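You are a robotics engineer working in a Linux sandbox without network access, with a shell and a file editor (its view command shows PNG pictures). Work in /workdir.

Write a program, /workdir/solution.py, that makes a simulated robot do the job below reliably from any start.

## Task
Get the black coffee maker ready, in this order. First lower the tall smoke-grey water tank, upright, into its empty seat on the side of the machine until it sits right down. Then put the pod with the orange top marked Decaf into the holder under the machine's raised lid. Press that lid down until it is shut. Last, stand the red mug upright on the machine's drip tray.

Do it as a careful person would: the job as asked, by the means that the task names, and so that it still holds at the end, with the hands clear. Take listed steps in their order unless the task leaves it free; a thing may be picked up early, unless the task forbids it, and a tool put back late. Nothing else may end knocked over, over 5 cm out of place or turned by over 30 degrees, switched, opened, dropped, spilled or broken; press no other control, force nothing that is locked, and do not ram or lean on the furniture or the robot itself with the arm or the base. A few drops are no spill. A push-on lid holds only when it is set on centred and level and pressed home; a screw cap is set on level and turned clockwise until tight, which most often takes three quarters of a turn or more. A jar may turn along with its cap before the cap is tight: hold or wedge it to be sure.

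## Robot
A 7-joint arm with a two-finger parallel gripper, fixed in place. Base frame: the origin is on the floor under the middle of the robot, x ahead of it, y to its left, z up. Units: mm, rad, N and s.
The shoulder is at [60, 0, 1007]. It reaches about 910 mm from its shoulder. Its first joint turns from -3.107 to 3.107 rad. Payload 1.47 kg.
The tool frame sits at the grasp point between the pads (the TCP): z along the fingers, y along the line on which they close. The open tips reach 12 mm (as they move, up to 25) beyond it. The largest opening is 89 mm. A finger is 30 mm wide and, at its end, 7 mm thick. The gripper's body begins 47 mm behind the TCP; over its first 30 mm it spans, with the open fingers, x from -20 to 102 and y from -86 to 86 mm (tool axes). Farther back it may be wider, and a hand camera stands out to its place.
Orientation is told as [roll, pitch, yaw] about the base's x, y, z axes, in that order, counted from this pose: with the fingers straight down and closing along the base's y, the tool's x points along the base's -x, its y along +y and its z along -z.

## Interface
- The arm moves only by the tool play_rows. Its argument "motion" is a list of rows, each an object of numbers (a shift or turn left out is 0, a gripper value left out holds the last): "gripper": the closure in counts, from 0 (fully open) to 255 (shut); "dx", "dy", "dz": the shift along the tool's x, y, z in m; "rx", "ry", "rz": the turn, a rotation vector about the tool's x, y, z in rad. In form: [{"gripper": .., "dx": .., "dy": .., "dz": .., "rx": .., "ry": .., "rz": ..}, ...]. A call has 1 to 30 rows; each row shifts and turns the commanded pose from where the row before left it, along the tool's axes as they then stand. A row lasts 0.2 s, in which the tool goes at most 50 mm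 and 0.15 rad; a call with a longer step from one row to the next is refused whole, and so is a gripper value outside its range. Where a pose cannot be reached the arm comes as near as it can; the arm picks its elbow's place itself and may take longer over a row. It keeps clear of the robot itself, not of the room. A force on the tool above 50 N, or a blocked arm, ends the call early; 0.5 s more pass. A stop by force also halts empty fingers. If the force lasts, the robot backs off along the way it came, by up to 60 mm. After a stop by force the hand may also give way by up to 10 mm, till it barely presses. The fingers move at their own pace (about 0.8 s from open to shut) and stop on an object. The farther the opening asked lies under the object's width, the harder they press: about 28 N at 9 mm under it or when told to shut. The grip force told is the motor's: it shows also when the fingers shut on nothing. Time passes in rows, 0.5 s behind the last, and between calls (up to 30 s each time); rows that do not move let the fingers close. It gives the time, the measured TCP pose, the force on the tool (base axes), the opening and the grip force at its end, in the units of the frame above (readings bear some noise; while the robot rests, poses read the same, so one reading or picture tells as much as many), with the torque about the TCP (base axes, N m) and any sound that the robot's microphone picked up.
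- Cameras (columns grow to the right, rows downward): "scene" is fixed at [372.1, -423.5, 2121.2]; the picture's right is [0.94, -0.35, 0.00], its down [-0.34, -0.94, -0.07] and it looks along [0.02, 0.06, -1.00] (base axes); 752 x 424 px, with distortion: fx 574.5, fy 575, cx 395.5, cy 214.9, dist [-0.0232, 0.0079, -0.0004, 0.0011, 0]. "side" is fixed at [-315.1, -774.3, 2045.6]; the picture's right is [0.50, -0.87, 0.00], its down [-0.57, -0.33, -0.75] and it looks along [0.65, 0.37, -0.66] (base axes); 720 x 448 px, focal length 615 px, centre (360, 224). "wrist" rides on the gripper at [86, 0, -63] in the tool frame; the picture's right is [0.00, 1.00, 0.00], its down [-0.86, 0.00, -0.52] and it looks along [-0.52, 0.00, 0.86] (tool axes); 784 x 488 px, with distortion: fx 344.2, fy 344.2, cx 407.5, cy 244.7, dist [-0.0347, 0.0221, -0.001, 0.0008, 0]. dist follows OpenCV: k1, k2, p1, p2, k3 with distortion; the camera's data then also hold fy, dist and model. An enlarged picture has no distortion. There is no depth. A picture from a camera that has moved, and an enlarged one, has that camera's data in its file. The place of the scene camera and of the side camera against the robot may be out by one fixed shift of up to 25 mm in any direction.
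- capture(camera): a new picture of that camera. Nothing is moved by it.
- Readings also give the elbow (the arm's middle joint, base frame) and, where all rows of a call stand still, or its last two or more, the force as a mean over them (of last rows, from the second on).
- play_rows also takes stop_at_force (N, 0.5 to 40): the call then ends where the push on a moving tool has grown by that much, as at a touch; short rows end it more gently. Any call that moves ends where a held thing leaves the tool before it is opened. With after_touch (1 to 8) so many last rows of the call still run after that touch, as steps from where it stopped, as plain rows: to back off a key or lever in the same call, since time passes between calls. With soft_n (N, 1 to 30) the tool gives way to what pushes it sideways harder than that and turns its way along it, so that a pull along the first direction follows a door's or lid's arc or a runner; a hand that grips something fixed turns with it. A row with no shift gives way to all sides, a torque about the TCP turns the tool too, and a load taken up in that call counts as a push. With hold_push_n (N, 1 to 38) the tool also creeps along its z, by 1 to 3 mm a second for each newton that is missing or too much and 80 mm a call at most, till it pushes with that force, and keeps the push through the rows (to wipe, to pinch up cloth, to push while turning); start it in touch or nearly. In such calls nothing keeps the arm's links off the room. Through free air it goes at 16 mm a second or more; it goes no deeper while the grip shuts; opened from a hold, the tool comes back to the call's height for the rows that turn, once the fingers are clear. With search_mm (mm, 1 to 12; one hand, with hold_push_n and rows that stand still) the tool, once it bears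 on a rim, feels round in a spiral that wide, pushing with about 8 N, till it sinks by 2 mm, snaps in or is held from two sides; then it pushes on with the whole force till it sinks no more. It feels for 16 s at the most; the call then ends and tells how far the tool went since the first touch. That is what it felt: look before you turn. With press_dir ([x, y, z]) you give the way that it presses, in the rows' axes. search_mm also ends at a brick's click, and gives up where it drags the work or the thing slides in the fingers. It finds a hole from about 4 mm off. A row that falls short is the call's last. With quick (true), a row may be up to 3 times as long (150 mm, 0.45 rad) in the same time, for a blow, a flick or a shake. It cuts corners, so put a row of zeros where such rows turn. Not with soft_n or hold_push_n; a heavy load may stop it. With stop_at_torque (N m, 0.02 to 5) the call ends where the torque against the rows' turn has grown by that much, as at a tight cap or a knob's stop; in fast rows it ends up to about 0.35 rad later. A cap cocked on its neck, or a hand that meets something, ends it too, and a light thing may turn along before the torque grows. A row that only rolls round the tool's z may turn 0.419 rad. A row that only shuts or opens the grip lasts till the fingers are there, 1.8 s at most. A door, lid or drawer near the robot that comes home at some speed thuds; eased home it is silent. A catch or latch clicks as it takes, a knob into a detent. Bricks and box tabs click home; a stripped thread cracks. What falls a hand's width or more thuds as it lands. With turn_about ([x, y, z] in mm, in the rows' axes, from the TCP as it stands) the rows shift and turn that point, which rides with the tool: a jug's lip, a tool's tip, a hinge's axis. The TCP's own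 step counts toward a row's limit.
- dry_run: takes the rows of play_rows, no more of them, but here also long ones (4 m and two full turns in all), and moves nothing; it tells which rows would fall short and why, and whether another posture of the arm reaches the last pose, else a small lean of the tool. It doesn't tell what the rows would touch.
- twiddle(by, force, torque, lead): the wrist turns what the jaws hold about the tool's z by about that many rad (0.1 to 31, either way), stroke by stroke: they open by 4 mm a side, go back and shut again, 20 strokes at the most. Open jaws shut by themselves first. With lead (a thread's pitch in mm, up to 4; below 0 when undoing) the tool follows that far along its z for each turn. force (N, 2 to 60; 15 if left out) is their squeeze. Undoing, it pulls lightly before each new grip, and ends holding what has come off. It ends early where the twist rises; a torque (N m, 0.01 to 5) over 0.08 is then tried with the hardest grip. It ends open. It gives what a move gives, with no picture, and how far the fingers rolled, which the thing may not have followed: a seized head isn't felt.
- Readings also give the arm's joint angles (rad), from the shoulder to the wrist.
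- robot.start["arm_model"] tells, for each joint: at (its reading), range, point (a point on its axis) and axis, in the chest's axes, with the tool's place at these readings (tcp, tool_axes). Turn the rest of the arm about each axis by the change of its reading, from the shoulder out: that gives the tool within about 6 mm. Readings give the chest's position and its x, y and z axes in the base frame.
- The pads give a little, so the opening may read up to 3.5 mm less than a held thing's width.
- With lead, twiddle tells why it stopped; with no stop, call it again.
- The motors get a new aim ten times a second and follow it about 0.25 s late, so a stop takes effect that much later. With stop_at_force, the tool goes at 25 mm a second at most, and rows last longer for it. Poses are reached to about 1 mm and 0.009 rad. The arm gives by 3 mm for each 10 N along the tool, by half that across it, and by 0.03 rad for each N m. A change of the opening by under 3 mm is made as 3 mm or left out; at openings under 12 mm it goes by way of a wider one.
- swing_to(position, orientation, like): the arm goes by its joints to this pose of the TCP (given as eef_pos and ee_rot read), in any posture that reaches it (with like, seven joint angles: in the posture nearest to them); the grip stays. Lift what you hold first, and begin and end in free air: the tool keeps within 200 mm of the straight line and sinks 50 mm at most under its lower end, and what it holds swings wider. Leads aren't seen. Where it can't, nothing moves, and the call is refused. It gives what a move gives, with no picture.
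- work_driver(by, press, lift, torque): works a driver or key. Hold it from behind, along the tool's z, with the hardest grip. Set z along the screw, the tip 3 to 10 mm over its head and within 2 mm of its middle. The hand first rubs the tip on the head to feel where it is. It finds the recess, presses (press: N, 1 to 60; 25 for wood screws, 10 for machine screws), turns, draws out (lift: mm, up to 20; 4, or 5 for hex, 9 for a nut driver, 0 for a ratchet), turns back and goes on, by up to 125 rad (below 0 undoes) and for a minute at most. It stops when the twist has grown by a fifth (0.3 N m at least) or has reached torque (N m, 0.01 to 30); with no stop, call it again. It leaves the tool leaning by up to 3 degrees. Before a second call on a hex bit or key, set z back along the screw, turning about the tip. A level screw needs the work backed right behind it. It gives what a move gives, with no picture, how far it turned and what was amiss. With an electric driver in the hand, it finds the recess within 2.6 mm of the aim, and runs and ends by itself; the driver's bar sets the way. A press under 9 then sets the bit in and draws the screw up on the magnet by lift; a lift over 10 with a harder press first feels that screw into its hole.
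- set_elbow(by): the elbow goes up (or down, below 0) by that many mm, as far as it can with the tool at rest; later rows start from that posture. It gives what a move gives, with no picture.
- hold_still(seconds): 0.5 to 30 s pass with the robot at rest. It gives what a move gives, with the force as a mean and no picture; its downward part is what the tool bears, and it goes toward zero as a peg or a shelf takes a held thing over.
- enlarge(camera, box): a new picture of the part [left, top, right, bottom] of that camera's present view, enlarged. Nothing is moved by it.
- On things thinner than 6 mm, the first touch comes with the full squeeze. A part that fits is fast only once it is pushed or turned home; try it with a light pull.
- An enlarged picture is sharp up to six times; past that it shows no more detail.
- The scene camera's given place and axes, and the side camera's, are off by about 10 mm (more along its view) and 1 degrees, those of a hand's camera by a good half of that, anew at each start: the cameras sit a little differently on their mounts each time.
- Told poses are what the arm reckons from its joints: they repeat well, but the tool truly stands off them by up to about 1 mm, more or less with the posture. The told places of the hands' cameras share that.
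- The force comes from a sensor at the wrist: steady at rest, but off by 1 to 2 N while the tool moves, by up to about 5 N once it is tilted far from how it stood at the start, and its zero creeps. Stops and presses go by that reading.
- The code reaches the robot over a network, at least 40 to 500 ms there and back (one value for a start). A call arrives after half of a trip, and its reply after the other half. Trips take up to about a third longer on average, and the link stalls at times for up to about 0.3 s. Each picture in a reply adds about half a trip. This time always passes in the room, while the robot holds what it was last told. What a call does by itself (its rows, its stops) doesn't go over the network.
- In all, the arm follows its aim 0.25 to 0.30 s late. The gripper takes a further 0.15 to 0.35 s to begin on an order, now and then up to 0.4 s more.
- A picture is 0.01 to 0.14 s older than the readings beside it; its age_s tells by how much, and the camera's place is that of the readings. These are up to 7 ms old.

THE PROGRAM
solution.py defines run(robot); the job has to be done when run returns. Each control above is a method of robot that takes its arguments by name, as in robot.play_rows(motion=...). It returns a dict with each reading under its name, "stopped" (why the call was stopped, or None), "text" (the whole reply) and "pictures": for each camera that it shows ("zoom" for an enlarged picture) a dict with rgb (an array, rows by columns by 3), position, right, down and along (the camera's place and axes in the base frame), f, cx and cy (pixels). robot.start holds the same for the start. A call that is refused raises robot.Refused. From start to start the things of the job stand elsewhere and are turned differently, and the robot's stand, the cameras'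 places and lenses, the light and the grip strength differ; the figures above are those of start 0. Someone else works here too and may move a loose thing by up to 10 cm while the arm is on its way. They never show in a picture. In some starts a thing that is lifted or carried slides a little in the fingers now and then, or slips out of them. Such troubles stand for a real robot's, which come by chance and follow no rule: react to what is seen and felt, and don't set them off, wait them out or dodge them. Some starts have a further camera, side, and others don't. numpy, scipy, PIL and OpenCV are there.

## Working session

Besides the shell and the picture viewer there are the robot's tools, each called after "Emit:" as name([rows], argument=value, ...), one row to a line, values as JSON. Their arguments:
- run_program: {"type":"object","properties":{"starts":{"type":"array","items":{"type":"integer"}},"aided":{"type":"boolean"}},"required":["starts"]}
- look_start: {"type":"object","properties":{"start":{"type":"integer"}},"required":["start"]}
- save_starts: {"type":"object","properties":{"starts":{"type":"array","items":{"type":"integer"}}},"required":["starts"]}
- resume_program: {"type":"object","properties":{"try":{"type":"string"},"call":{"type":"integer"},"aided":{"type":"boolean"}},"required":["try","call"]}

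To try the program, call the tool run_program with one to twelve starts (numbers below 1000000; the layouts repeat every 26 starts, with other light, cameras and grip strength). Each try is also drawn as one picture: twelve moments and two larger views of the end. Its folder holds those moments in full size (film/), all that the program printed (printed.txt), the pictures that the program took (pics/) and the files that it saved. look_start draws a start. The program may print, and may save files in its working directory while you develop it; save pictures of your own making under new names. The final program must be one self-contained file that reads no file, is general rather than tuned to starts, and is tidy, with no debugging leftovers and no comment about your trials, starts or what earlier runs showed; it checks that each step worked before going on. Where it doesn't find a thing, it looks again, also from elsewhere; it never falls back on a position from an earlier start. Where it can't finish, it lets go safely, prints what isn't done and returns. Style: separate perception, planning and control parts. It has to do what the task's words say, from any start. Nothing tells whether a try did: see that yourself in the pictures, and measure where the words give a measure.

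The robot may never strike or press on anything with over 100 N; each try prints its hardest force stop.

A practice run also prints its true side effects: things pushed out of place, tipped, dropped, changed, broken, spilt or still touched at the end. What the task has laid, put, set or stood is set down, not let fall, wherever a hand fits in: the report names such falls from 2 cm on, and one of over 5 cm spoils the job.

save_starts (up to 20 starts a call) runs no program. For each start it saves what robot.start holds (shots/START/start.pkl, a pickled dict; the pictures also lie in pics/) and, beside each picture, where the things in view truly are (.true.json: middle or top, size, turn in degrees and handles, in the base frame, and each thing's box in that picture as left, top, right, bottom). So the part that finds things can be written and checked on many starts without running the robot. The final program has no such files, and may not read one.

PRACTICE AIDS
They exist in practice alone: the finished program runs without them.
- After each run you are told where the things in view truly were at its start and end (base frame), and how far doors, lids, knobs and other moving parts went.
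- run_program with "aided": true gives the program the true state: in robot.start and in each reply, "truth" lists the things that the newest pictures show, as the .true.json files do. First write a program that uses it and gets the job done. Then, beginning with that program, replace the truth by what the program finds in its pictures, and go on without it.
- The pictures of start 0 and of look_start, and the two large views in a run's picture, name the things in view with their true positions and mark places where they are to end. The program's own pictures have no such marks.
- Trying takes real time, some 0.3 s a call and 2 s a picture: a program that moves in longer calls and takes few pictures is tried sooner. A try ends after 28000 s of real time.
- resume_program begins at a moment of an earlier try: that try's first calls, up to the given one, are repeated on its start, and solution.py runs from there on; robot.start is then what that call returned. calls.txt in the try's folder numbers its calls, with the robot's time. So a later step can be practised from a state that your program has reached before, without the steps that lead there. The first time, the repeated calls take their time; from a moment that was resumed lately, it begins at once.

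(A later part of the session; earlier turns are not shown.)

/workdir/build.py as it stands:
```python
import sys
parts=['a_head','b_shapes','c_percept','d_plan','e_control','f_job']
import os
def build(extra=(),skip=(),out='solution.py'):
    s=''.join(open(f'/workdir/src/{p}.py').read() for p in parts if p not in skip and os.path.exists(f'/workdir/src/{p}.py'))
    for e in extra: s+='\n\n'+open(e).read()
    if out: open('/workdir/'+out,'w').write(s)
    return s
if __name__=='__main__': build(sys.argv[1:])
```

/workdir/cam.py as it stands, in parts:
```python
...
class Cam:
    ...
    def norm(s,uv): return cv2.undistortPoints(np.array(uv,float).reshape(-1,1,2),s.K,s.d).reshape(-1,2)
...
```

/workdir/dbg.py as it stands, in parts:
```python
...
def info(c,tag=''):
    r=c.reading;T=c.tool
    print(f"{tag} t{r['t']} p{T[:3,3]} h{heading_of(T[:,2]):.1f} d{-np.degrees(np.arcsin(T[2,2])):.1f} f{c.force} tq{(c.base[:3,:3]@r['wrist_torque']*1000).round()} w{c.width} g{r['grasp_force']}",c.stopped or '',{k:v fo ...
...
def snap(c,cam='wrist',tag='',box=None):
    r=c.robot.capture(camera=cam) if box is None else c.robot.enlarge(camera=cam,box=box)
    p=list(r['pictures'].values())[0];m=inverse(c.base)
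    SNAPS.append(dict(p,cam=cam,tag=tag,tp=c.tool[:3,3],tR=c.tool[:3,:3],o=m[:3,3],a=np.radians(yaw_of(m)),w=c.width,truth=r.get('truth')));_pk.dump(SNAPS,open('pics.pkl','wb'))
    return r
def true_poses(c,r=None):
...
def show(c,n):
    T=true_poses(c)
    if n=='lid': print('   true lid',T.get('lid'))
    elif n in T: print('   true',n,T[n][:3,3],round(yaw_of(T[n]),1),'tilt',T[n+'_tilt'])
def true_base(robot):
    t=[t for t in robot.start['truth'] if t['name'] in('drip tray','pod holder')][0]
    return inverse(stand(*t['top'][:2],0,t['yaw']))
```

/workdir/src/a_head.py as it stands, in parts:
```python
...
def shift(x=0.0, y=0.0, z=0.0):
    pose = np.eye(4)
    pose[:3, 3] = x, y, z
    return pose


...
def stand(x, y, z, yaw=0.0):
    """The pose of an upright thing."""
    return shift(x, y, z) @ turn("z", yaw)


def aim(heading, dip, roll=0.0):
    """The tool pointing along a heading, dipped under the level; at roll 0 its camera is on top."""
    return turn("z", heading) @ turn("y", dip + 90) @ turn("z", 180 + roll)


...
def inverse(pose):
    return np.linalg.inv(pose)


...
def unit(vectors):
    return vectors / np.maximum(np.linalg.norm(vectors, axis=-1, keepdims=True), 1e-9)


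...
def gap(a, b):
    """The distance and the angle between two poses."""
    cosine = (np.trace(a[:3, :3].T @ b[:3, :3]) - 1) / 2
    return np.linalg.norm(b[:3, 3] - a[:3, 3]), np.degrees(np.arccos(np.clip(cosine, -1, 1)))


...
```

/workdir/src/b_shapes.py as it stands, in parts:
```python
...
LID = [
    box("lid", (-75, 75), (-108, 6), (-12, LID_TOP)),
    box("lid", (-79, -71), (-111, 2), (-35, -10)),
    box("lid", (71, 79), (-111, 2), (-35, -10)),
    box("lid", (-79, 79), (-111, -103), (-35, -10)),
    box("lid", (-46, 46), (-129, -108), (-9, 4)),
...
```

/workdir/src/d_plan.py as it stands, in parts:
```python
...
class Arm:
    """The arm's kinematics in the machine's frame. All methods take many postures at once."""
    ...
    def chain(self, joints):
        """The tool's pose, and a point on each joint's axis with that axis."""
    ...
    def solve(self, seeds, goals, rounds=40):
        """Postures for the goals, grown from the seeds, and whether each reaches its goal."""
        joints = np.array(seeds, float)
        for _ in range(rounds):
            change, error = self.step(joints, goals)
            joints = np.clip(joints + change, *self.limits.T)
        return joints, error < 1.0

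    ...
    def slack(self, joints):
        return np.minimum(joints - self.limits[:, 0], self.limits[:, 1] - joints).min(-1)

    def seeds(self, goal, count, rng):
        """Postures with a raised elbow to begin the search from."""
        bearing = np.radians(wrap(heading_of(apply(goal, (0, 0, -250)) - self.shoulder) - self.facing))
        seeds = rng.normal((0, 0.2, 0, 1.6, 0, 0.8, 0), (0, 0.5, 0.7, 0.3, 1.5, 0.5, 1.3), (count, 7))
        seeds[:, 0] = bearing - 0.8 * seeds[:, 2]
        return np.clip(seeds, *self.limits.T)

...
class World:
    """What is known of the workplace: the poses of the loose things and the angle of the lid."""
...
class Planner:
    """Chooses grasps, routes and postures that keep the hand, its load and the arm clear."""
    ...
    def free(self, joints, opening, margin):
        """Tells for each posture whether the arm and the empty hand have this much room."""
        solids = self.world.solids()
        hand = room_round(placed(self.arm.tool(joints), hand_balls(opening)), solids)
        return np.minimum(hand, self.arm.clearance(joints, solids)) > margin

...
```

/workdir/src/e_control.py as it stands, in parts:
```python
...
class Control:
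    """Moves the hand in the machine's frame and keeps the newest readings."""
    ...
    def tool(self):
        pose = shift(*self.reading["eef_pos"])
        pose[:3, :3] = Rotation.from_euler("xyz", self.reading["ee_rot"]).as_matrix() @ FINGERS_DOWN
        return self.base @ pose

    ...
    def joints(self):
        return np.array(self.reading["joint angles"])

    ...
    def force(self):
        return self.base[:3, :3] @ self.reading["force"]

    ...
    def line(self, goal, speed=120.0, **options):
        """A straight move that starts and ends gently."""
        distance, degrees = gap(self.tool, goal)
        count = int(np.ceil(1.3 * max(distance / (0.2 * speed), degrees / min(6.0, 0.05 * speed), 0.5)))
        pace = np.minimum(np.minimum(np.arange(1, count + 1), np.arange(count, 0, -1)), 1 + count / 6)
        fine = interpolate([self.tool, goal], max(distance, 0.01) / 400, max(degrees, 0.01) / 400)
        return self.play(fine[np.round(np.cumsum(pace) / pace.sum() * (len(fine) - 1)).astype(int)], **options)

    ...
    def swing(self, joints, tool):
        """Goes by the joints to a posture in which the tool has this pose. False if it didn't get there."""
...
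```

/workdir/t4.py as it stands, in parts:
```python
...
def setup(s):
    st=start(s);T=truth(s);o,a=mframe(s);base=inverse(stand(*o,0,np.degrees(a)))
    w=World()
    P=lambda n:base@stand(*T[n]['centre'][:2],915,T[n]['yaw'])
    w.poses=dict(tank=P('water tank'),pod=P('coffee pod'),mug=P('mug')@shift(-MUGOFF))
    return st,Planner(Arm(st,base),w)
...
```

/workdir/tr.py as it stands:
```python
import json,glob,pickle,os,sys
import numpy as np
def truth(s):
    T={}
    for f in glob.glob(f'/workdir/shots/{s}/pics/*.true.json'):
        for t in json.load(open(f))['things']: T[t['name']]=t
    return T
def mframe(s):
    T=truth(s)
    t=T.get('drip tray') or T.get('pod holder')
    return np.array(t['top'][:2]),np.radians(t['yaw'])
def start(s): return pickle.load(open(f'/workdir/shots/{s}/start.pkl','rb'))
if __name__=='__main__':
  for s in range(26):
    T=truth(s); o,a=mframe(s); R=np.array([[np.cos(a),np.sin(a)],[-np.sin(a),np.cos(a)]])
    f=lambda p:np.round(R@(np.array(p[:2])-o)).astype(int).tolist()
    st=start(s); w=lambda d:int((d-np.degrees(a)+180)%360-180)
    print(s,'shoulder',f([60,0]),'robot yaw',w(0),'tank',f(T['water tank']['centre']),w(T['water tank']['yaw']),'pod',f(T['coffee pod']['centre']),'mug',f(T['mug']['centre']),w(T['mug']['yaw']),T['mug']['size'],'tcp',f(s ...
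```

View /workdir/v/a.png

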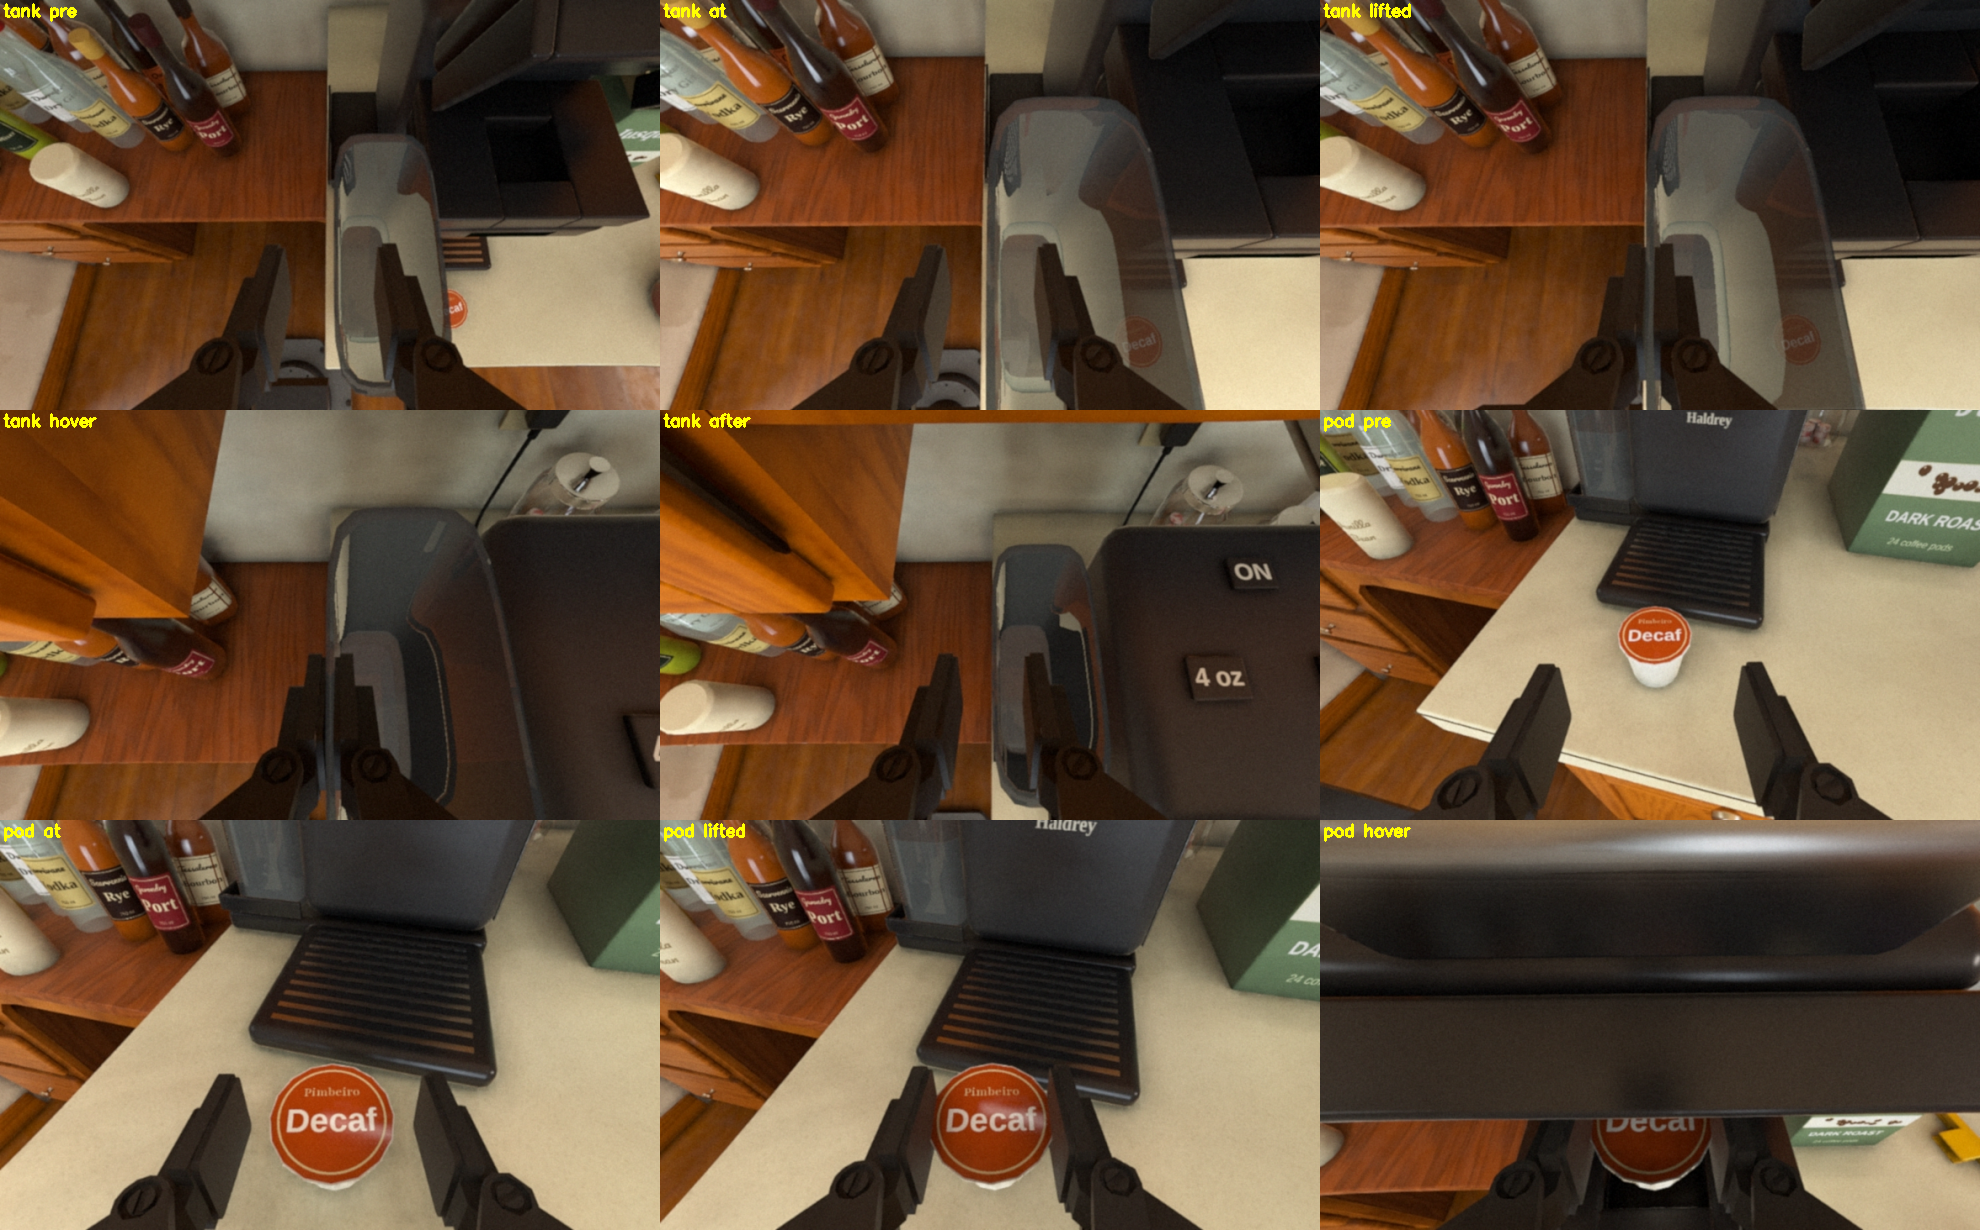

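View /workdir/v/b.png

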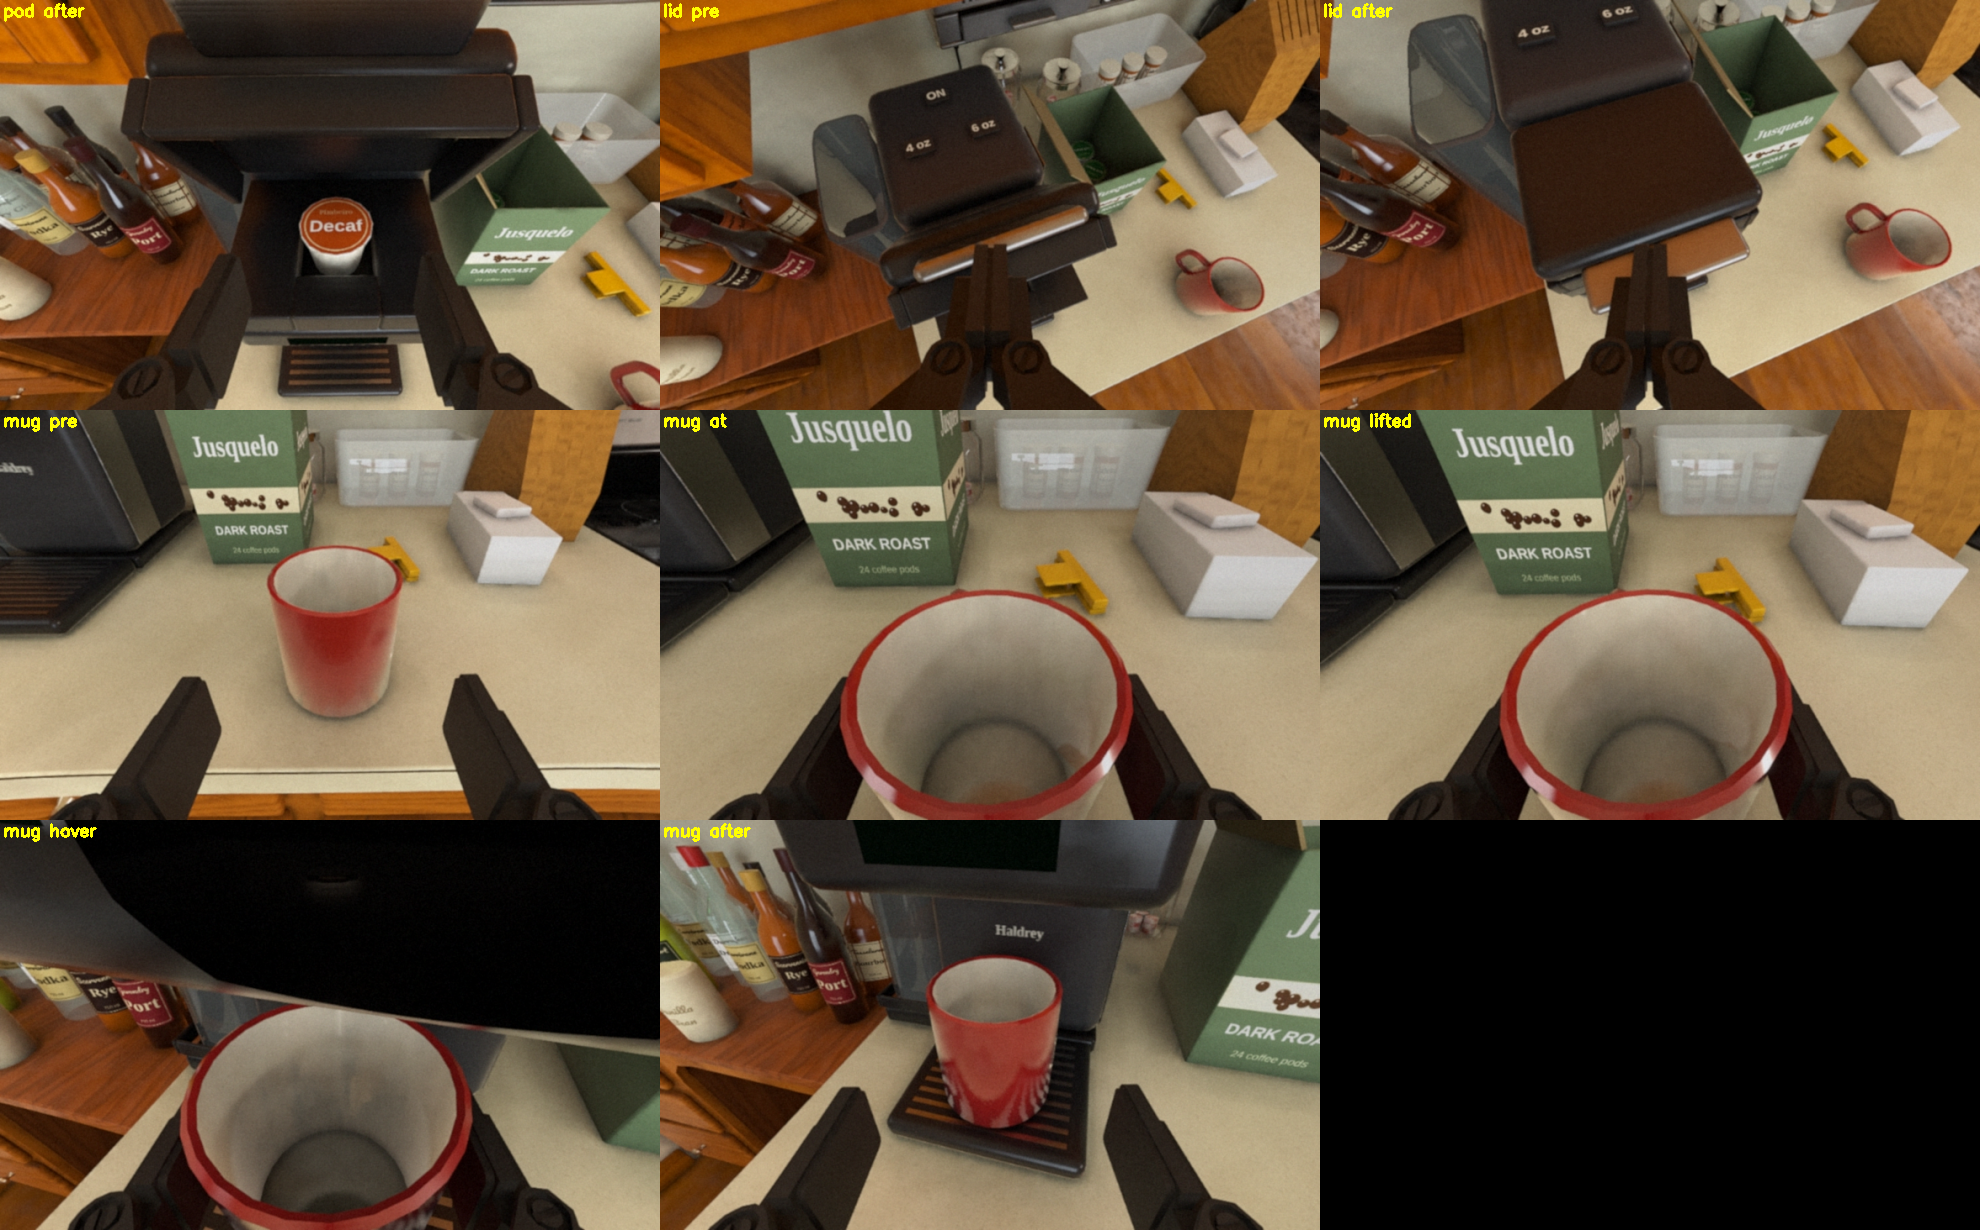

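```bash
cd /workdir; cat > e2.py <<'E'
def run(robot):
    c=Control(robot);r=robot.capture(camera='scene');
    t=[t for t in r['truth'] if t['name']=='pod lid'][0]
    c.base=inverse(stand(330,465,0,0));info(c,'start');show(c,'lid')
    for i in range(8):
        c.line(shift(z=-3)@c.tool,15,stop_at_force=25);info(c,'press');show(c,'lid')
        if c.force[2]>40: break
    print(c.reading['text'])
    c.line(shift(0,-40,40)@c.tool);show(c,'lid')
    snap(c,'side');snap(c,'wrist')
E
python3 build.py dbg.py e2.py; python3 -c "
from tr import *
print(mframe(1)); print(truth(1)['pod lid'])"
```

```text
(array([330., 465.]), np.float64(0.0))
{'name': 'pod lid', 'centre': [330.0, 487.0, 1240.0], 'handles': [[330.0, 455.0, 1300.0]], 'moves': 'turns', 'axis': [-1.0, 0.0, 0.0], 'pivot': [325.0, 516.0, 1193.0], 'now': 61.9, 'shut_open': [0.0, 75.0], 'box': [330, 137, 422, 174]}
```

Emit:
resume_program(try="009_start1", call=118, aided=true)

```text
start 1: the program ran to its end; ended at 150 s after 22 calls; force stops 0; side effects: none; picture: runs/010_start1/film.png
truly, at the start (base frame, mm): water tank middle [220.0, 390.0, 1040.0], turned 0.0 degrees; water tank seat top [212.0, 622.0, 935.0], turned 0.0 degrees; coffee pod middle [326.0, 350.0, 936.0], turned 14.0 degrees; pod holder top [330.0, 465.0, 1130.0], turned 0.0 degrees; pod lid middle [330.0, 487.0, 1240.0], turned to 61.9 degrees (shut 0.0, open 75.0); mug middle [661.0, 367.0, 963.0], turned 105.0 degrees; drip tray top [330.0, 465.0, 935.0], turned 0.0 degrees
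truly, at the end (base frame, mm): water tank middle [211.0, 622.0, 1060.0], turned 0.0 degrees; pod lid middle [330.0, 461.0, 1189.0], turned to -0.0 degrees (shut 0.0, open 75.0); mug middle [661.0, 367.0, 963.0], turned 105.0 degrees; drip tray top [330.0, 465.0, 935.0], turned 0.0 degrees; small cup button middle [295.0, 605.0, 1212.0], slid to -0.0 (shut 0.0, open 2.0); large cup button middle [365.0, 605.0, 1212.0], slid to -0.0 (shut 0.0, open 2.0); pod coffee maker middle [290.0, 555.0, 1062.0], turned 0.0 degrees; coffee maker power button middle [330.0, 665.0, 1212.0], slid to -0.0 (shut 0.0, open 2.0); radio power button middle [555.0, 696.0, 1257.0], slid to -0.0 (shut 0.0, open 2.0); disc tray middle [450.0, 758.0, 1252.0], slid to 0.0 (shut 0.0, open 135.0); coffee pod box middle [537.0, 625.0, 1035.0], turned 90.0 degrees; disc play button middle [595.0, 696.0, 1257.0], slid to -0.0 (shut 0.0, open 2.0)
truly, parts that move: pod lid turns from 0 (shut) to 75 (open) degrees: 61.9 at the start, -0 to 61.9 on the way, -0 at the end; small cup button slides from 0 (shut) to 2 (open) mm: -0 at the start, -0 to -0 on the way, -0 at the end; large cup button slides from 0 (shut) to 2 (open) mm: -0 at the start, -0 to -0 on the way, -0 at the end; coffee maker power button slides from 0 (shut) to 2 (open) mm: -0 at the start, -0 to -0 on the way, -0 at the end; disc tray slides from 0 (shut) to 135 (open) mm: 0 at the start, 0 to 0 on the way, 0 at the end; radio power button slides from 0 (shut) to 2 (open) mm: -0 at the start, -0 to -0 on the way, -0 at the end; disc play button slides from 0 (shut) to 2 (open) mm: -0 at the start, -0 to -0 on the way, -0 at the end; coffee drawer slides from 0 (shut) to 444 (open) mm: 0 at the start, 0 to 0 on the way, 0 at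 the end
start t134.8 p[ -18.8  -59.9 1233.2] h69.6 d33.7 f[ 1.1  3.5 16.6] tq[-270.   30.  100.] w0.0 g20.5  {"joints allow a turn about the tool's z of": [4.014, -3.665]}
   true lid 1.9
press t136.6 p[ -18.9  -60.1 1232.9] h69.7 d33.3 f[ 1.1  4.3 19.2] tq[-220.   30.  100.] w0.0 g21.4  {"joints allow a turn about the tool's z of": [4.014, -3.665]}
   true lid 1.8
press t138.1 p[ -19.   -60.2 1232.7] h69.7 d33.0 f[ 1.1  5.  21.3] tq[-180.  -10.   80.] w0.0 g20.4  {"joints allow a turn about the tool's z of": [4.014, -3.665]}
   true lid 1.7
press t139.6 p[ -19.2  -60.8 1232.4] h69.7 d32.7 f[ 1.7  5.9 24.6] tq[-120.  -10.  120.] w0.0 g21.2  {"joints allow a turn about the tool's z of": [4.014, -3.665]}
   true lid 1.6
press t141.4 p[ -19.3  -61.  1229.6] h69.7 d32.6 f[ 1.3  5.4 25.1] tq[-160.    0.   70.] w0.0 g21.5  {"joints allow a turn about the tool's z of": [4.014, -3.665], 'heard': 'click'}
   true lid -0.0
press t142.8 p[ -19.4  -61.2 1229.5] h69.7 d32.3 f[ 1.6  6.4 28.1] tq[-160.   30.   90.] w0.0 g20.4  {"joints allow a turn about the tool's z of": [4.014, -3.665]}
   true lid -0.0
press t144.3 p[ -19.4  -61.3 1229.4] h69.6 d31.9 f[ 1.5  7.1 31.3] tq[-90. -20.  70.] w0.0 g21.1  {"joints allow a turn about the tool's z of": [4.014, -3.665]}
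   true lid -0.0
press t145.9 p[ -19.5  -61.5 1229.3] h69.5 d31.5 f[ 1.7  7.6 34.2] tq[  0. -30. 110.] w0.0 g21.2  {"joints allow a turn about the tool's z of": [4.014, -3.665]}
   true lid -0.0
press t147.3 p[ -19.6  -61.8 1229.3] h69.5 d31.2 f[ 1.8  8.1 37.3] tq[ 80. -60. 110.] w0.0 g21.1  {"joints allow a turn about the tool's z of": [4.014, -3.665]}
   true lid -0.0
t: 147.3
eef_pos: [310.4, 403.2, 1229.3]
ee_rot: [0.021, 1.026, -1.904]
force: [1.8, 8.1, 37.3]
wrist_torque: [0.08, -0.06, 0.11]
gripper_width: 0.0
grasp_force: 21.1
joint angles: [1.25, -0.623, -0.223, 2.347, 0.147, 0.398, -0.335]
elbow: [29.8, -127.0, 1275.0]
joints allow a turn about the tool's z of: [4.014, -3.665]
chest position: [-0.3, -0.2, 1007.0]
chest axes: [[1.0, 0.0, 0.0003], [0.0, 1.0, 0.0003], [-0.0003, -0.0003, 1.0]]
   true lid -0.0
```

```bash
cd /workdir
cat > e2.py <<'E'
def run(robot):
    c=Control(robot);c.base=inverse(stand(330,465,0,0))
    st=_pk.load(open('/workdir/shots/1/start.pkl','rb')) if 'arm_model' not in robot.start else robot.start
    arm=Arm(st,c.base);q0=c.joints;print(q0)
    g=np.array([1.75,-1.05,-0.93,1.93,0.06,0.72,-0.92]);g2=np.array([2.3,-1.42,-1.62,1.63,0.01,0.79,-1.52])
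    def sw(x):
        T=arm.tool(x)[0];t=c.reading['t'];ok=c.swing(x,T);print(ok,x.round(2).tolist(),c.joints.round(2).tolist(),'%.1f %.1f'%gap(T,c.tool),'%.1fs'%(c.reading['t']-t),c.reading['elbow'],c.reading['text'][:60].replace('\n',' ') if not ok else '')
    sw(g);sw(g);sw(q0)
    for x in np.linspace(q0,g2,9)[1:]: sw(x)
    sw(g);sw(q0)
    for x in np.linspace(q0,g2,4)[1:]: sw(x)
    sw(q0)
    sw(g2);sw(q0)
E
python3 build.py dbg.py e2.py
```

```text
(no output)
```

Emit:
resume_program(try="009_start1", call=124)

```text
start 1: the program ran to its end; ended at 179 s after 19 calls; force stops 0; side effects: none; picture: runs/011_start1/film.png
truly, at the start (base frame, mm): water tank middle [220.0, 390.0, 1040.0], turned 0.0 degrees; water tank seat top [212.0, 622.0, 935.0], turned 0.0 degrees; coffee pod middle [326.0, 350.0, 936.0], turned 14.0 degrees; pod holder top [330.0, 465.0, 1130.0], turned 0.0 degrees; pod lid middle [330.0, 487.0, 1240.0], turned to 61.9 degrees (shut 0.0, open 75.0); mug middle [661.0, 367.0, 963.0], turned 105.0 degrees; drip tray top [330.0, 465.0, 935.0], turned 0.0 degrees
truly, at the end (base frame, mm): water tank middle [211.0, 622.0, 1060.0], turned 0.0 degrees; pod lid middle [330.0, 461.0, 1191.0], turned to 2.5 degrees (shut 0.0, open 75.0); mug middle [661.0, 367.0, 963.0], turned 105.0 degrees; drip tray top [330.0, 465.0, 935.0], turned 0.0 degrees; small cup button middle [295.0, 605.0, 1212.0], slid to -0.0 (shut 0.0, open 2.0); large cup button middle [365.0, 605.0, 1212.0], slid to -0.0 (shut 0.0, open 2.0); coffee maker power button middle [330.0, 665.0, 1212.0], slid to -0.0 (shut 0.0, open 2.0); pod coffee maker middle [291.0, 555.0, 1062.0], turned 0.0 degrees; radio power button middle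 [555.0, 696.0, 1257.0], slid to -0.0 (shut 0.0, open 2.0); disc tray middle [450.0, 758.0, 1252.0], slid to 0.0 (shut 0.0, open 135.0); disc play button middle [595.0, 696.0, 1257.0], slid to -0.0 (shut 0.0, open 2.0); coffee pod box middle [537.0, 625.0, 1035.0], turned 90.0 degrees
truly, parts that move: pod lid turns from 0 (shut) to 75 (open) degrees: 61.9 at the start, 2 to 61.9 on the way, 2.5 at the end; small cup button slides from 0 (shut) to 2 (open) mm: -0 at the start, -0 to -0 on the way, -0 at the end; large cup button slides from 0 (shut) to 2 (open) mm: -0 at the start, -0 to -0 on the way, -0 at the end; coffee maker power button slides from 0 (shut) to 2 (open) mm: -0 at the start, -0 to -0 on the way, -0 at the end; disc tray slides from 0 (shut) to 135 (open) mm: 0 at the start, 0 to 0 on the way, 0 at the end; radio power button slides from 0 (shut) to 2 (open) mm: -0 at the start, -0 to -0 on the way, -0 at the end; disc play button slides from 0 (shut) to 2 (open) mm: -0 at the start, -0 to -0 on the way, -0 at the end; next track button slides from 0 (shut) to 2 (open) mm: -0 at the start, -0 to -0 on the way, -0 at the end
69, -0.23, 2.24, 0.12, 0.64, -0.32] [1.18, -0.68, -0.21, 2.24, 0.14, 0.65, -0.34] 0.9 0.1 2.2s [15.9, -138.0, 1267.0] 
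True [1.34, -0.78, -0.4, 2.16, 0.1, 0.66, -0.47] [1.32, -0.77, -0.39, 2.16, 0.13, 0.67, -0.49] 1.1 0.3 1.2s [38.0, -168.9, 1251.1] 
True [1.48, -0.87, -0.58, 2.09, 0.09, 0.68, -0.62] [1.46, -0.86, -0.57, 2.08, 0.12, 0.69, -0.65] 0.6 0.2 1.1s [67.1, -193.8, 1232.9] 
True [1.62, -0.96, -0.75, 2.01, 0.08, 0.7, -0.77] [1.6, -0.95, -0.75, 2.01, 0.1, 0.7, -0.79] 0.7 0.2 1.9s [102.1, -214.1, 1208.9] 
True [1.75, -1.05, -0.92, 1.93, 0.06, 0.72, -0.92] [1.75, -1.04, -0.93, 1.94, 0.09, 0.72, -0.94] 0.7 0.3 1.2s [143.0, -226.1, 1181.9] 
False [1.89, -1.14, -1.1, 1.86, 0.05, 0.74, -1.07] [1.52, -0.46, -1.26, 1.78, 1.04, 1.1, -1.65] 0.9 0.1 2.0s [103.0, -118.9, 1276.1] t: 154.1 eef_pos: [553.8, 188.9, 1299.0] ee_rot: [0.583, 1.4
False [2.03, -1.24, -1.27, 1.78, 0.04, 0.75, -1.22] [1.95, -0.53, -1.7, 1.71, 1.02, 1.1, -1.79] 0.9 0.2 2.2s [166.2, -124.0, 1256.0] t: 156.3 eef_pos: [609.6, 191.6, 1224.0] ee_rot: [0.564, 1.4
False [2.16, -1.33, -1.45, 1.71, 0.02, 0.77, -1.37] [2.23, -0.76, -1.89, 1.65, 0.87, 1.02, -1.86] 0.4 0.2 1.2s [231.9, -138.1, 1207.1] t: 157.5 eef_pos: [650.6, 214.2, 1126.0] ee_rot: [0.264, 1.4
True [2.3, -1.42, -1.62, 1.63, 0.01, 0.79, -1.52] [2.3, -1.43, -1.61, 1.63, -0.01, 0.79, -1.5] 0.7 0.2 2.0s [292.9, -181.8, 1045.1] 
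True [1.75, -1.05, -0.93, 1.93, 0.06, 0.72, -0.92] [1.74, -1.04, -0.93, 1.92, 0.08, 0.73, -0.94] 1.0 0.2 2.4s [143.0, -226.0, 1182.0] 
True [1.21, -0.69, -0.23, 2.24, 0.12, 0.64, -0.32] [1.19, -0.68, -0.22, 2.24, 0.14, 0.64, -0.34] 1.0 0.1 1.8s [17.0, -139.1, 1267.0] 
True [1.57, -0.93, -0.69, 2.04, 0.08, 0.69, -0.72] [1.56, -0.92, -0.69, 2.04, 0.11, 0.69, -0.74] 1.0 0.2 2.2s [90.2, -209.1, 1216.1] 
False [1.94, -1.18, -1.16, 1.83, 0.05, 0.74, -1.12] [1.65, -0.4, -1.45, 1.75, 1.12, 1.17, -1.73] 1.0 0.2 2.1s [120.0, -103.0, 1280.1] t: 168.0 eef_pos: [573.5, 188.1, 1277.3] ee_rot: [0.576, 1.4
True [2.3, -1.42, -1.62, 1.63, 0.01, 0.79, -1.52] [2.3, -1.43, -1.61, 1.64, -0.0, 0.78, -1.51] 0.2 0.3 3.1s [291.9, -182.0, 1046.1] 
True [1.21, -0.69, -0.23, 2.24, 0.12, 0.64, -0.32] [1.22, -0.69, -0.23, 2.24, 0.11, 0.64, -0.32] 0.8 0.2 2.5s [20.1, -141.9, 1265.0] 
True [2.3, -1.42, -1.62, 1.63, 0.01, 0.79, -1.52] [2.3, -1.44, -1.61, 1.63, -0.01, 0.78, -1.51] 0.4 0.3 2.5s [292.0, -182.1, 1045.1] 
True [1.21, -0.69, -0.23, 2.24, 0.12, 0.64, -0.32] [1.21, -0.69, -0.23, 2.24, 0.1, 0.64, -0.31] 0.5 0.4 2.5s [19.9, -142.0, 1265.9]
```

```bash
cd /workdir; cat > t5.py <<'E'
from t4 import *
st,pl=setup(1);arm=pl.arm
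q0=np.array([1.21,-0.69,-0.23,2.24,0.12,0.64,-0.32]);g2=np.array([2.3,-1.42,-1.62,1.63,0.01,0.79,-1.52])
Q=np.r_[np.linspace(q0,g2,9),[[1.77,-0.99,-1.24,1.75,0.46,0.89,-1.48],[1.52,-0.46,-1.26,1.78,1.04,1.1,-1.65],[2.23,-0.76,-1.89,1.65,0.87,1.02,-1.86]]]
tool,P,A=arm.chain(Q)
for q,t,p,a in zip(Q,tool,P,A):
    J=np.r_[np.cross(a,t[:3,3]-p).T/300,a.T]
    print(q,np.linalg.svd(J)[1][-2:],t[:3,3].round(),p[3].round(),p[5].round(),t[:3,2],t[:3,0])
print(np.array(st['arm_model']['range']))
E
python3 t5.py; grep -h "swing" runs/00[2-7]*/printed.txt | head -5; ls runs
```

```text
[ 1.21 -0.69 -0.23  2.24  0.12  0.64 -0.32] [0.46 0.43] [ -19.  -99. 1263.] [-311. -607. 1266.] [-125. -320. 1345.] [ 0.28  0.77 -0.57] [0.2  0.53 0.82]
[ 1.35 -0.78 -0.4   2.16  0.11  0.66 -0.47] [0.5  0.42] [   9. -139. 1321.] [-288. -637. 1249.] [ -95. -370. 1371.] [ 0.26  0.85 -0.45] [0.1  0.44 0.89]
[ 1.48 -0.87 -0.58  2.09  0.09  0.68 -0.62] [0.55 0.41] [  49. -185. 1357.] [-259. -663. 1229.] [ -53. -421. 1379.] [ 0.23  0.91 -0.34] [0.02 0.34 0.94]
[ 1.62 -0.96 -0.75  2.01  0.08  0.7  -0.77] [0.6 0.4] [ 101. -228. 1367.] [-224. -682. 1206.] [   0. -466. 1368.] [ 0.21  0.95 -0.24] [-0.03  0.25  0.97]
[ 1.75 -1.05 -0.93  1.94  0.07  0.72 -0.92] [0.66 0.39] [ 162. -260. 1348.] [-185. -693. 1179.] [  61. -498. 1337.] [ 0.18  0.97 -0.16] [-0.05  0.17  0.98]
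[ 1.89 -1.15 -1.1   1.86  0.05  0.73 -1.07] [0.7  0.38] [ 225. -276. 1300.] [-145. -694. 1149.] [ 124. -514. 1285.] [ 0.15  0.98 -0.11] [-0.05  0.12  0.99]
[ 2.03 -1.24 -1.27  1.78  0.04  0.75 -1.22] [0.72 0.37] [ 281. -273. 1224.] [-105. -687. 1117.] [ 183. -512. 1216.] [ 0.11  0.99 -0.09] [-0.04  0.09  0.99]
[ 2.16 -1.33 -1.45  1.71  0.02  0.77 -1.37] [0.73 0.35] [ 320. -251. 1126.] [ -69. -670. 1083.] [ 230. -492. 1133.] [ 0.07  0.99 -0.1 ] [-0.02  0.1   0.99]
[ 2.3  -1.42 -1.62  1.63  0.01  0.79 -1.52] [0.73 0.34] [ 336. -215. 1010.] [ -38. -646. 1048.] [ 260. -460. 1040.] [ 0.    0.99 -0.14] [-0.01  0.14  0.99]
[ 1.77 -0.99 -1.24  1.75  0.46  0.89 -1.48] [0.7  0.34] [ 254. -340. 1297.] [-175. -686. 1182.] [ 141. -572. 1286.] [ 0.16  0.99 -0.03] [-0.15  0.05  0.99]
[ 1.52 -0.46 -1.26  1.78  1.04  1.1  -1.65] [0.54 0.24] [ 225. -275. 1302.] [-226. -583. 1277.] [ 113. -506. 1329.] [ 0.15  0.98 -0.11] [-0.06  0.12  0.99]
[ 2.23 -0.76 -1.89  1.65  0.87  1.02 -1.86] [0.72 0.32] [ 320. -253. 1124.] [-100. -604. 1208.] [ 231. -491. 1169.] [ 0.06  0.99 -0.1 ] [-0.02  0.11  0.99]
[[-3.05  3.05]
 [-2.02  2.06]
 [-3.05  3.05]
 [-0.05  3.16]
 [-3.05  3.05]
 [-1.66  3.11]
 [-3.05  3.05]]
swing t 6.9 p [ 3.0000e-01 -3.3210e+02  1.3248e+03] f [ 0.5 -0.7 -0.4] tq [0.08 0.02 0.08] w 88.8 0.1 q [ 0.12 -0.   -0.02  1.62 -1.73 -1.47  1.54] None {}
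003_start18
004_start14
004_start8
005_start21
006_start21
007_start21
008_start21
009_start1
010_start1
011_start1
```

```bash
cd /workdir; cat > e2.py <<'E'
def run(robot):
    c=Control(robot);c.base=true_base(robot);w=World();T=true_poses(c,robot.start);w.poses={k:T[k] for k in('tank','pod','mug')}
    arm=Arm(robot.start,c.base);pl=Planner(arm,w);rng=np.random.default_rng(1);log=[]
    pool=[]
    while len(pool)<400:
        G=np.array([shift(rng.uniform(-250,350),rng.uniform(-380,-150),rng.uniform(1000,1450))@aim(rng.uniform(20,130),rng.uniform(0,70),rng.choice([0,0,0,180])) for i in range(100)])
        q,ok=arm.solve(np.concatenate([arm.seeds(g,1,rng) for g in G]),G);q=q[ok];pool+=list(q[pl.free(q,89,70)&(arm.slack(q)>.1)])
    pool=np.array(pool)
    for i in range(260):
        a=c.joints;d=np.abs(pool-a).max(1);done=False
        for j in rng.permutation(len(pool)):
            if d[j]<.1 or d[j]>(2.5 if i%20==0 else 1.4): continue
            x=pool[j]
            if pl.free(np.linspace(a,x,20)[2:],89,60).all(): done=True;break
        if not done: x=pool[np.argmin(d+10*(d<.1))]
        t=c.reading['t'];ok=c.swing(x,arm.tool(x)[0]);log.append((a,x,c.joints,ok,c.reading['t']-t,c.stopped))
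    _pk.dump(log,open('log.pkl','wb'));print(sum(l[3] for l in log),len(log))
E
python3 build.py dbg.py e2.py
```

```text
(no output)
```

Emit:
run_program(starts=[1], aided=true)

```text
start 1: the program ran to its end; ended at 558 s after 260 calls; force stops 0; side effects: none; picture: runs/012_start1/film.png
truly, at the start (base frame, mm): water tank middle [220.0, 390.0, 1040.0], turned 0.0 degrees; water tank seat top [212.0, 622.0, 935.0], turned 0.0 degrees; coffee pod middle [326.0, 350.0, 936.0], turned 14.0 degrees; pod holder top [330.0, 465.0, 1130.0], turned 0.0 degrees; pod lid middle [330.0, 487.0, 1240.0], turned to 61.9 degrees (shut 0.0, open 75.0); mug middle [661.0, 367.0, 963.0], turned 105.0 degrees; drip tray top [330.0, 465.0, 935.0], turned 0.0 degrees
truly, at the end (base frame, mm): water tank middle [220.0, 390.0, 1040.0], turned 0.0 degrees; water tank seat top [212.0, 622.0, 935.0], turned 0.0 degrees; coffee pod middle [326.0, 350.0, 936.0], turned 14.0 degrees; pod holder top [330.0, 465.0, 1130.0], turned 0.0 degrees; pod lid middle [330.0, 487.0, 1240.0], turned to 61.9 degrees (shut 0.0, open 75.0); mug middle [661.0, 367.0, 963.0], turned 105.0 degrees; drip tray top [330.0, 465.0, 935.0], turned 0.0 degrees; small cup button middle [295.0, 605.0, 1212.0], slid to -0.0 (shut 0.0, open 2.0)
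truly, parts that move: pod lid turns from 0 (shut) to 75 (open) degrees: 61.9 at the start, 61.9 to 61.9 on the way, 61.9 at the end; large cup button slides from 0 (shut) to 2 (open) mm: -0 at the start, -0 to -0 on the way, -0 at the end; radio power button slides from 0 (shut) to 2 (open) mm: -0 at the start, -0 to -0 on the way, -0 at the end; disc play button slides from 0 (shut) to 2 (open) mm: -0 at the start, -0 to -0 on the way, -0 at the end; next track button slides from 0 (shut) to 2 (open) mm: -0 at the start, -0 to -0 on the way, -0 at the end; radio tuning dial turns from 0 (shut) to 285 (open) degrees: -0 at the start, -0 to -0 on the way, -0 at the end; small cup button slides from 0 (shut) to 2 (open) mm: -0 at the start, -0 to -0 on the way, -0 at the end; coffee maker power button slides from 0 (shut) to 2 (open) mm: -0 at the start, -0 to -0 on the way, -0 at the end
239 260
```

```bash
cd /workdir; cat > t5.py <<'E'
from t4 import *
st,pl=setup(1);arm=pl.arm
L=pickle.load(open('runs/012_start1/log.pkl','rb'))
for a,x,g,ok,dt,s in L:
    if not ok:
        T=arm.tool(x)[0]
        d=pl.arm.tool(np.linspace(a,x,21))[:,:3,3]
        u=unit(d[-1]-d[0]);dev=np.linalg.norm(np.cross(d-d[0],u),axis=1).max();sink=min(d[0,2],d[-1,2])-d[:,2].min()
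        print(x,g if dt else 'REFUSED',T[:3,3].round(),'dip %.0f hop %.2f dev %.0f sink %.0f'%(-np.degrees(np.arcsin(T[2,2])),np.abs(x-a).max(),dev,sink))
ok=np.array([l[3] for l in L]);X=np.array([l[1] for l in L]);dip=-np.degrees(np.arcsin(arm.tool(X)[:,2,2]))
print(np.histogram(dip[ok],np.arange(0,80,10))[0],np.histogram(dip[~ok],np.arange(0,80,10))[0])
print(np.sort([np.abs(l[1]-l[2]).max() for l in L if l[3]])[-12:])
E
python3 t5.py
```

```text
[ 0.87 -1.33 -0.29  2.52 -0.2   1.22 -0.15] [ 0.39 -1.23 -0.15  2.52  0.22  1.23 -0.55] [ -38. -358. 1176.] dip 49 hop 0.81 dev 23 sink 0
[ 0.93 -0.99 -0.13  2.5  -0.55  0.3   0.45] [-0.18 -0.79  0.24  2.07 -1.99 -0.84  2.18] [   5. -199. 1319.] dip 13 hop 1.27 dev 83 sink 0
[ 0.22 -1.51 -0.21  2.68  0.89  1.66 -1.18] [ 0.49 -0.95 -0.32  2.44 -2.3  -1.36  1.74] [-199. -285. 1195.] dip 26 hop 1.28 dev 40 sink 0
[ 1.71 -1.3  -0.7   2.26 -0.33  1.28 -0.53] [ 1.22 -0.96 -0.59  2.27  0.18  1.24 -0.99] [ -17. -260. 1191.] dip 44 hop 0.98 dev 45 sink 0
[ 1.65 -1.39 -0.93  2.58 -0.75  0.61 -0.19] [ 1.22 -0.98 -0.64  2.61  0.34  0.49 -0.99] [  51. -214. 1155.] dip 25 hop 0.82 dev 38 sink 0
[ 0.63 -1.27 -0.41  2.72  0.87  1.38 -1.43] [-0.04 -1.07 -0.14  2.67  1.13  1.89 -1.7 ] [-143. -263. 1181.] dip 16 hop 0.89 dev 16 sink 4
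[ 0.42 -1.44  0.07  2.67  0.43  0.39 -0.34] [ 1.36 -1.08  0.07  2.27  2.   -0.92 -2.09] [ -43. -328. 1347.] dip 2 hop 0.59 dev 17 sink 0
[ 2.49 -1.1  -0.85  1.27  0.06  1.48 -0.77] [ 2.16 -0.61 -1.33  1.21  0.81  1.71 -1.15] [  28. -212. 1446.] dip 9 hop 1.85 dev 49 sink 0
[ 0.3  -1.31 -0.28  2.59  1.01  0.85 -1.18] [-0.22 -1.19 -0.17  2.55  1.32  1.28 -1.35] [ -14. -372. 1317.] dip 2 hop 1.00 dev 38 sink 0
[ 1.56 -1.14 -0.6   1.88 -0.57  1.3  -0.12] [ 0.78 -0.74 -0.49  1.91  0.24  1.18 -0.71] [  96. -370. 1325.] dip 38 hop 0.87 dev 25 sink 0
[ 0.5  -0.29 -0.14  1.96  0.86  0.15 -0.91] [ 2.24 -0.78 -0.96  1.48  1.67 -0.89 -2.47] [ 281. -299. 1342.] dip 11 hop 1.27 dev 52 sink 0
[ 1.   -0.41 -0.39  2.02  1.07  0.36 -1.27] [ 0.42 -0.36  0.03  1.99  1.33  0.55 -1.39] [ 188. -169. 1326.] dip 11 hop 1.25 dev 147 sink 0
[ 0.43 -0.98 -0.28  1.93  0.61  1.89 -1.07] [-0.08 -0.87 -0.2   1.88  0.82  2.15 -1.33] [-152. -353. 1325.] dip 42 hop 0.60 dev 30 sink 0
[ 1.39 -1.47 -0.47  2.63  0.32  1.07 -0.84] [ 0.03 -1.05 -0.06  2.51  1.13  1.96 -1.6 ] [-175. -244. 1215.] dip 23 hop 1.38 dev 41 sink 0
[ 1.9  -1.37 -0.93  2.32 -0.78  0.42 -0.18] [ 1.22 -0.18 -1.07  1.89 -1.76 -1.11  1.38] [  99. -195. 1281.] dip 7 hop 1.38 dev 82 sink 0
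[ 1.1  -1.26 -0.08  2.74 -0.65  0.32  0.58] REFUSED [ -92. -186. 1272.] dip 10 hop 1.04 dev 31 sink 0
[ 1.94 -1.32 -0.54  2.   -0.22  1.03 -0.37] [ 0.85 -0.75 -0.44  1.93  0.93  1.4  -1.18] [ -42. -253. 1401.] dip 14 hop 1.03 dev 56 sink 0
[ 1.94 -1.32 -0.54  2.   -0.22  1.03 -0.37] [ 0.85 -0.75 -0.45  1.93  0.93  1.4  -1.18] [ -42. -253. 1401.] dip 14 hop 1.15 dev 35 sink 12
[ 1.65 -1.42 -1.13  2.15  0.11  1.6  -1.29] [ 1.29 -0.65 -1.21  2.1   0.59  1.87 -1.9 ] [ -16. -347. 1150.] dip 15 hop 1.02 dev 63 sink 0
[ 0.78 -1.16 -0.2   2.6   1.22  0.79 -1.36] [ 0.41 -0.58 -0.28  2.32 -1.7  -1.25  1.38] [ -72. -214. 1298.] dip 2 hop 0.87 dev 20 sink 0
[ 1.89 -0.82 -1.3   1.72  0.6   0.98 -1.39] [ 1.81 -0.47 -1.5   1.67  1.01  1.23 -1.6 ] [ 221. -245. 1291.] dip 6 hop 1.11 dev 35 sink 0
[33 45 28 41 29 26 37] [6 8 3 1 3 0 0]
[0.17 0.17 0.17 0.17 0.17 0.17 0.17 0.19 0.21 0.21 0.23 0.28]
```

```bash
cd /workdir; cat > t5.py <<'E'
from t4 import *
st,pl=setup(1);arm=Arm(st,np.eye(4))
L=pickle.load(open('runs/012_start1/log.pkl','rb'))
X=np.array([l[1] for l in L]);err=np.array([np.abs(l[1]-l[2]).max() for l in L]);bad=err>.1
T,P,A=arm.chain(X)
F={f'q{i+1}':X[:,i] for i in range(7)}
for k,n in ((3,'el'),(5,'wr')):
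    for j in range(3):F[n+'xyz'[j]]=P[:,k,j]
for j in range(3):F['t'+'xyz'[j]]=T[:,j,3]
sh=P[:,0];u=unit(P[:,5]-sh);e=P[:,3]-sh;e-=u*(e*u).sum(1)[:,None];up=unit(np.array([0,0,1])-u*u[:,2:]);F['swivel']=np.arctan2((np.cross(up,e)*u).sum(1),(up*e).sum(1))
F['wrr']=np.hypot(*(P[:,5]-sh)[:,:2].T);F['wrd']=np.linalg.norm(P[:,5]-sh,axis=1);F['err']=err
pairs=[('q2','q4'),('q5','q6'),('q1','q3'),('elx','ely'),('wrx','wry'),('wrr','wrz'),('swivel','wrr'),('q7','q5'),('q2','q3'),('swivel','q6'),('wrr','err'),('elz','wrz')]
im=np.full((3*400,4*400,3),255,np.uint8)
for i,(a,b) in enumerate(pairs):
    x,y=F[a],F[b];o=np.array([i%4*400,i//4*400])
    for xx,yy,e in zip(x,y,err):
        cv2.circle(im,tuple((o+(20+360*(xx-x.min())/np.ptp(x),380-340*(yy-y.min())/np.ptp(y))).astype(int).tolist()),4,(0,0,255) if e>.35 else (0,160,255) if e>.08 else (120,120,120),-1)
    cv2.putText(im,f'{a} {x.min():.1f}..{x.max():.1f} / {b} {y.min():.1f}..{y.max():.1f}',tuple((o+(10,20)).tolist()),0,.5,(0,0,0));cv2.rectangle(im,tuple(o.tolist()),tuple((o+400).tolist()),0)
cv2.imwrite('v/a.png',im)
E
python3 t5.py
```

```text
(no output)
```

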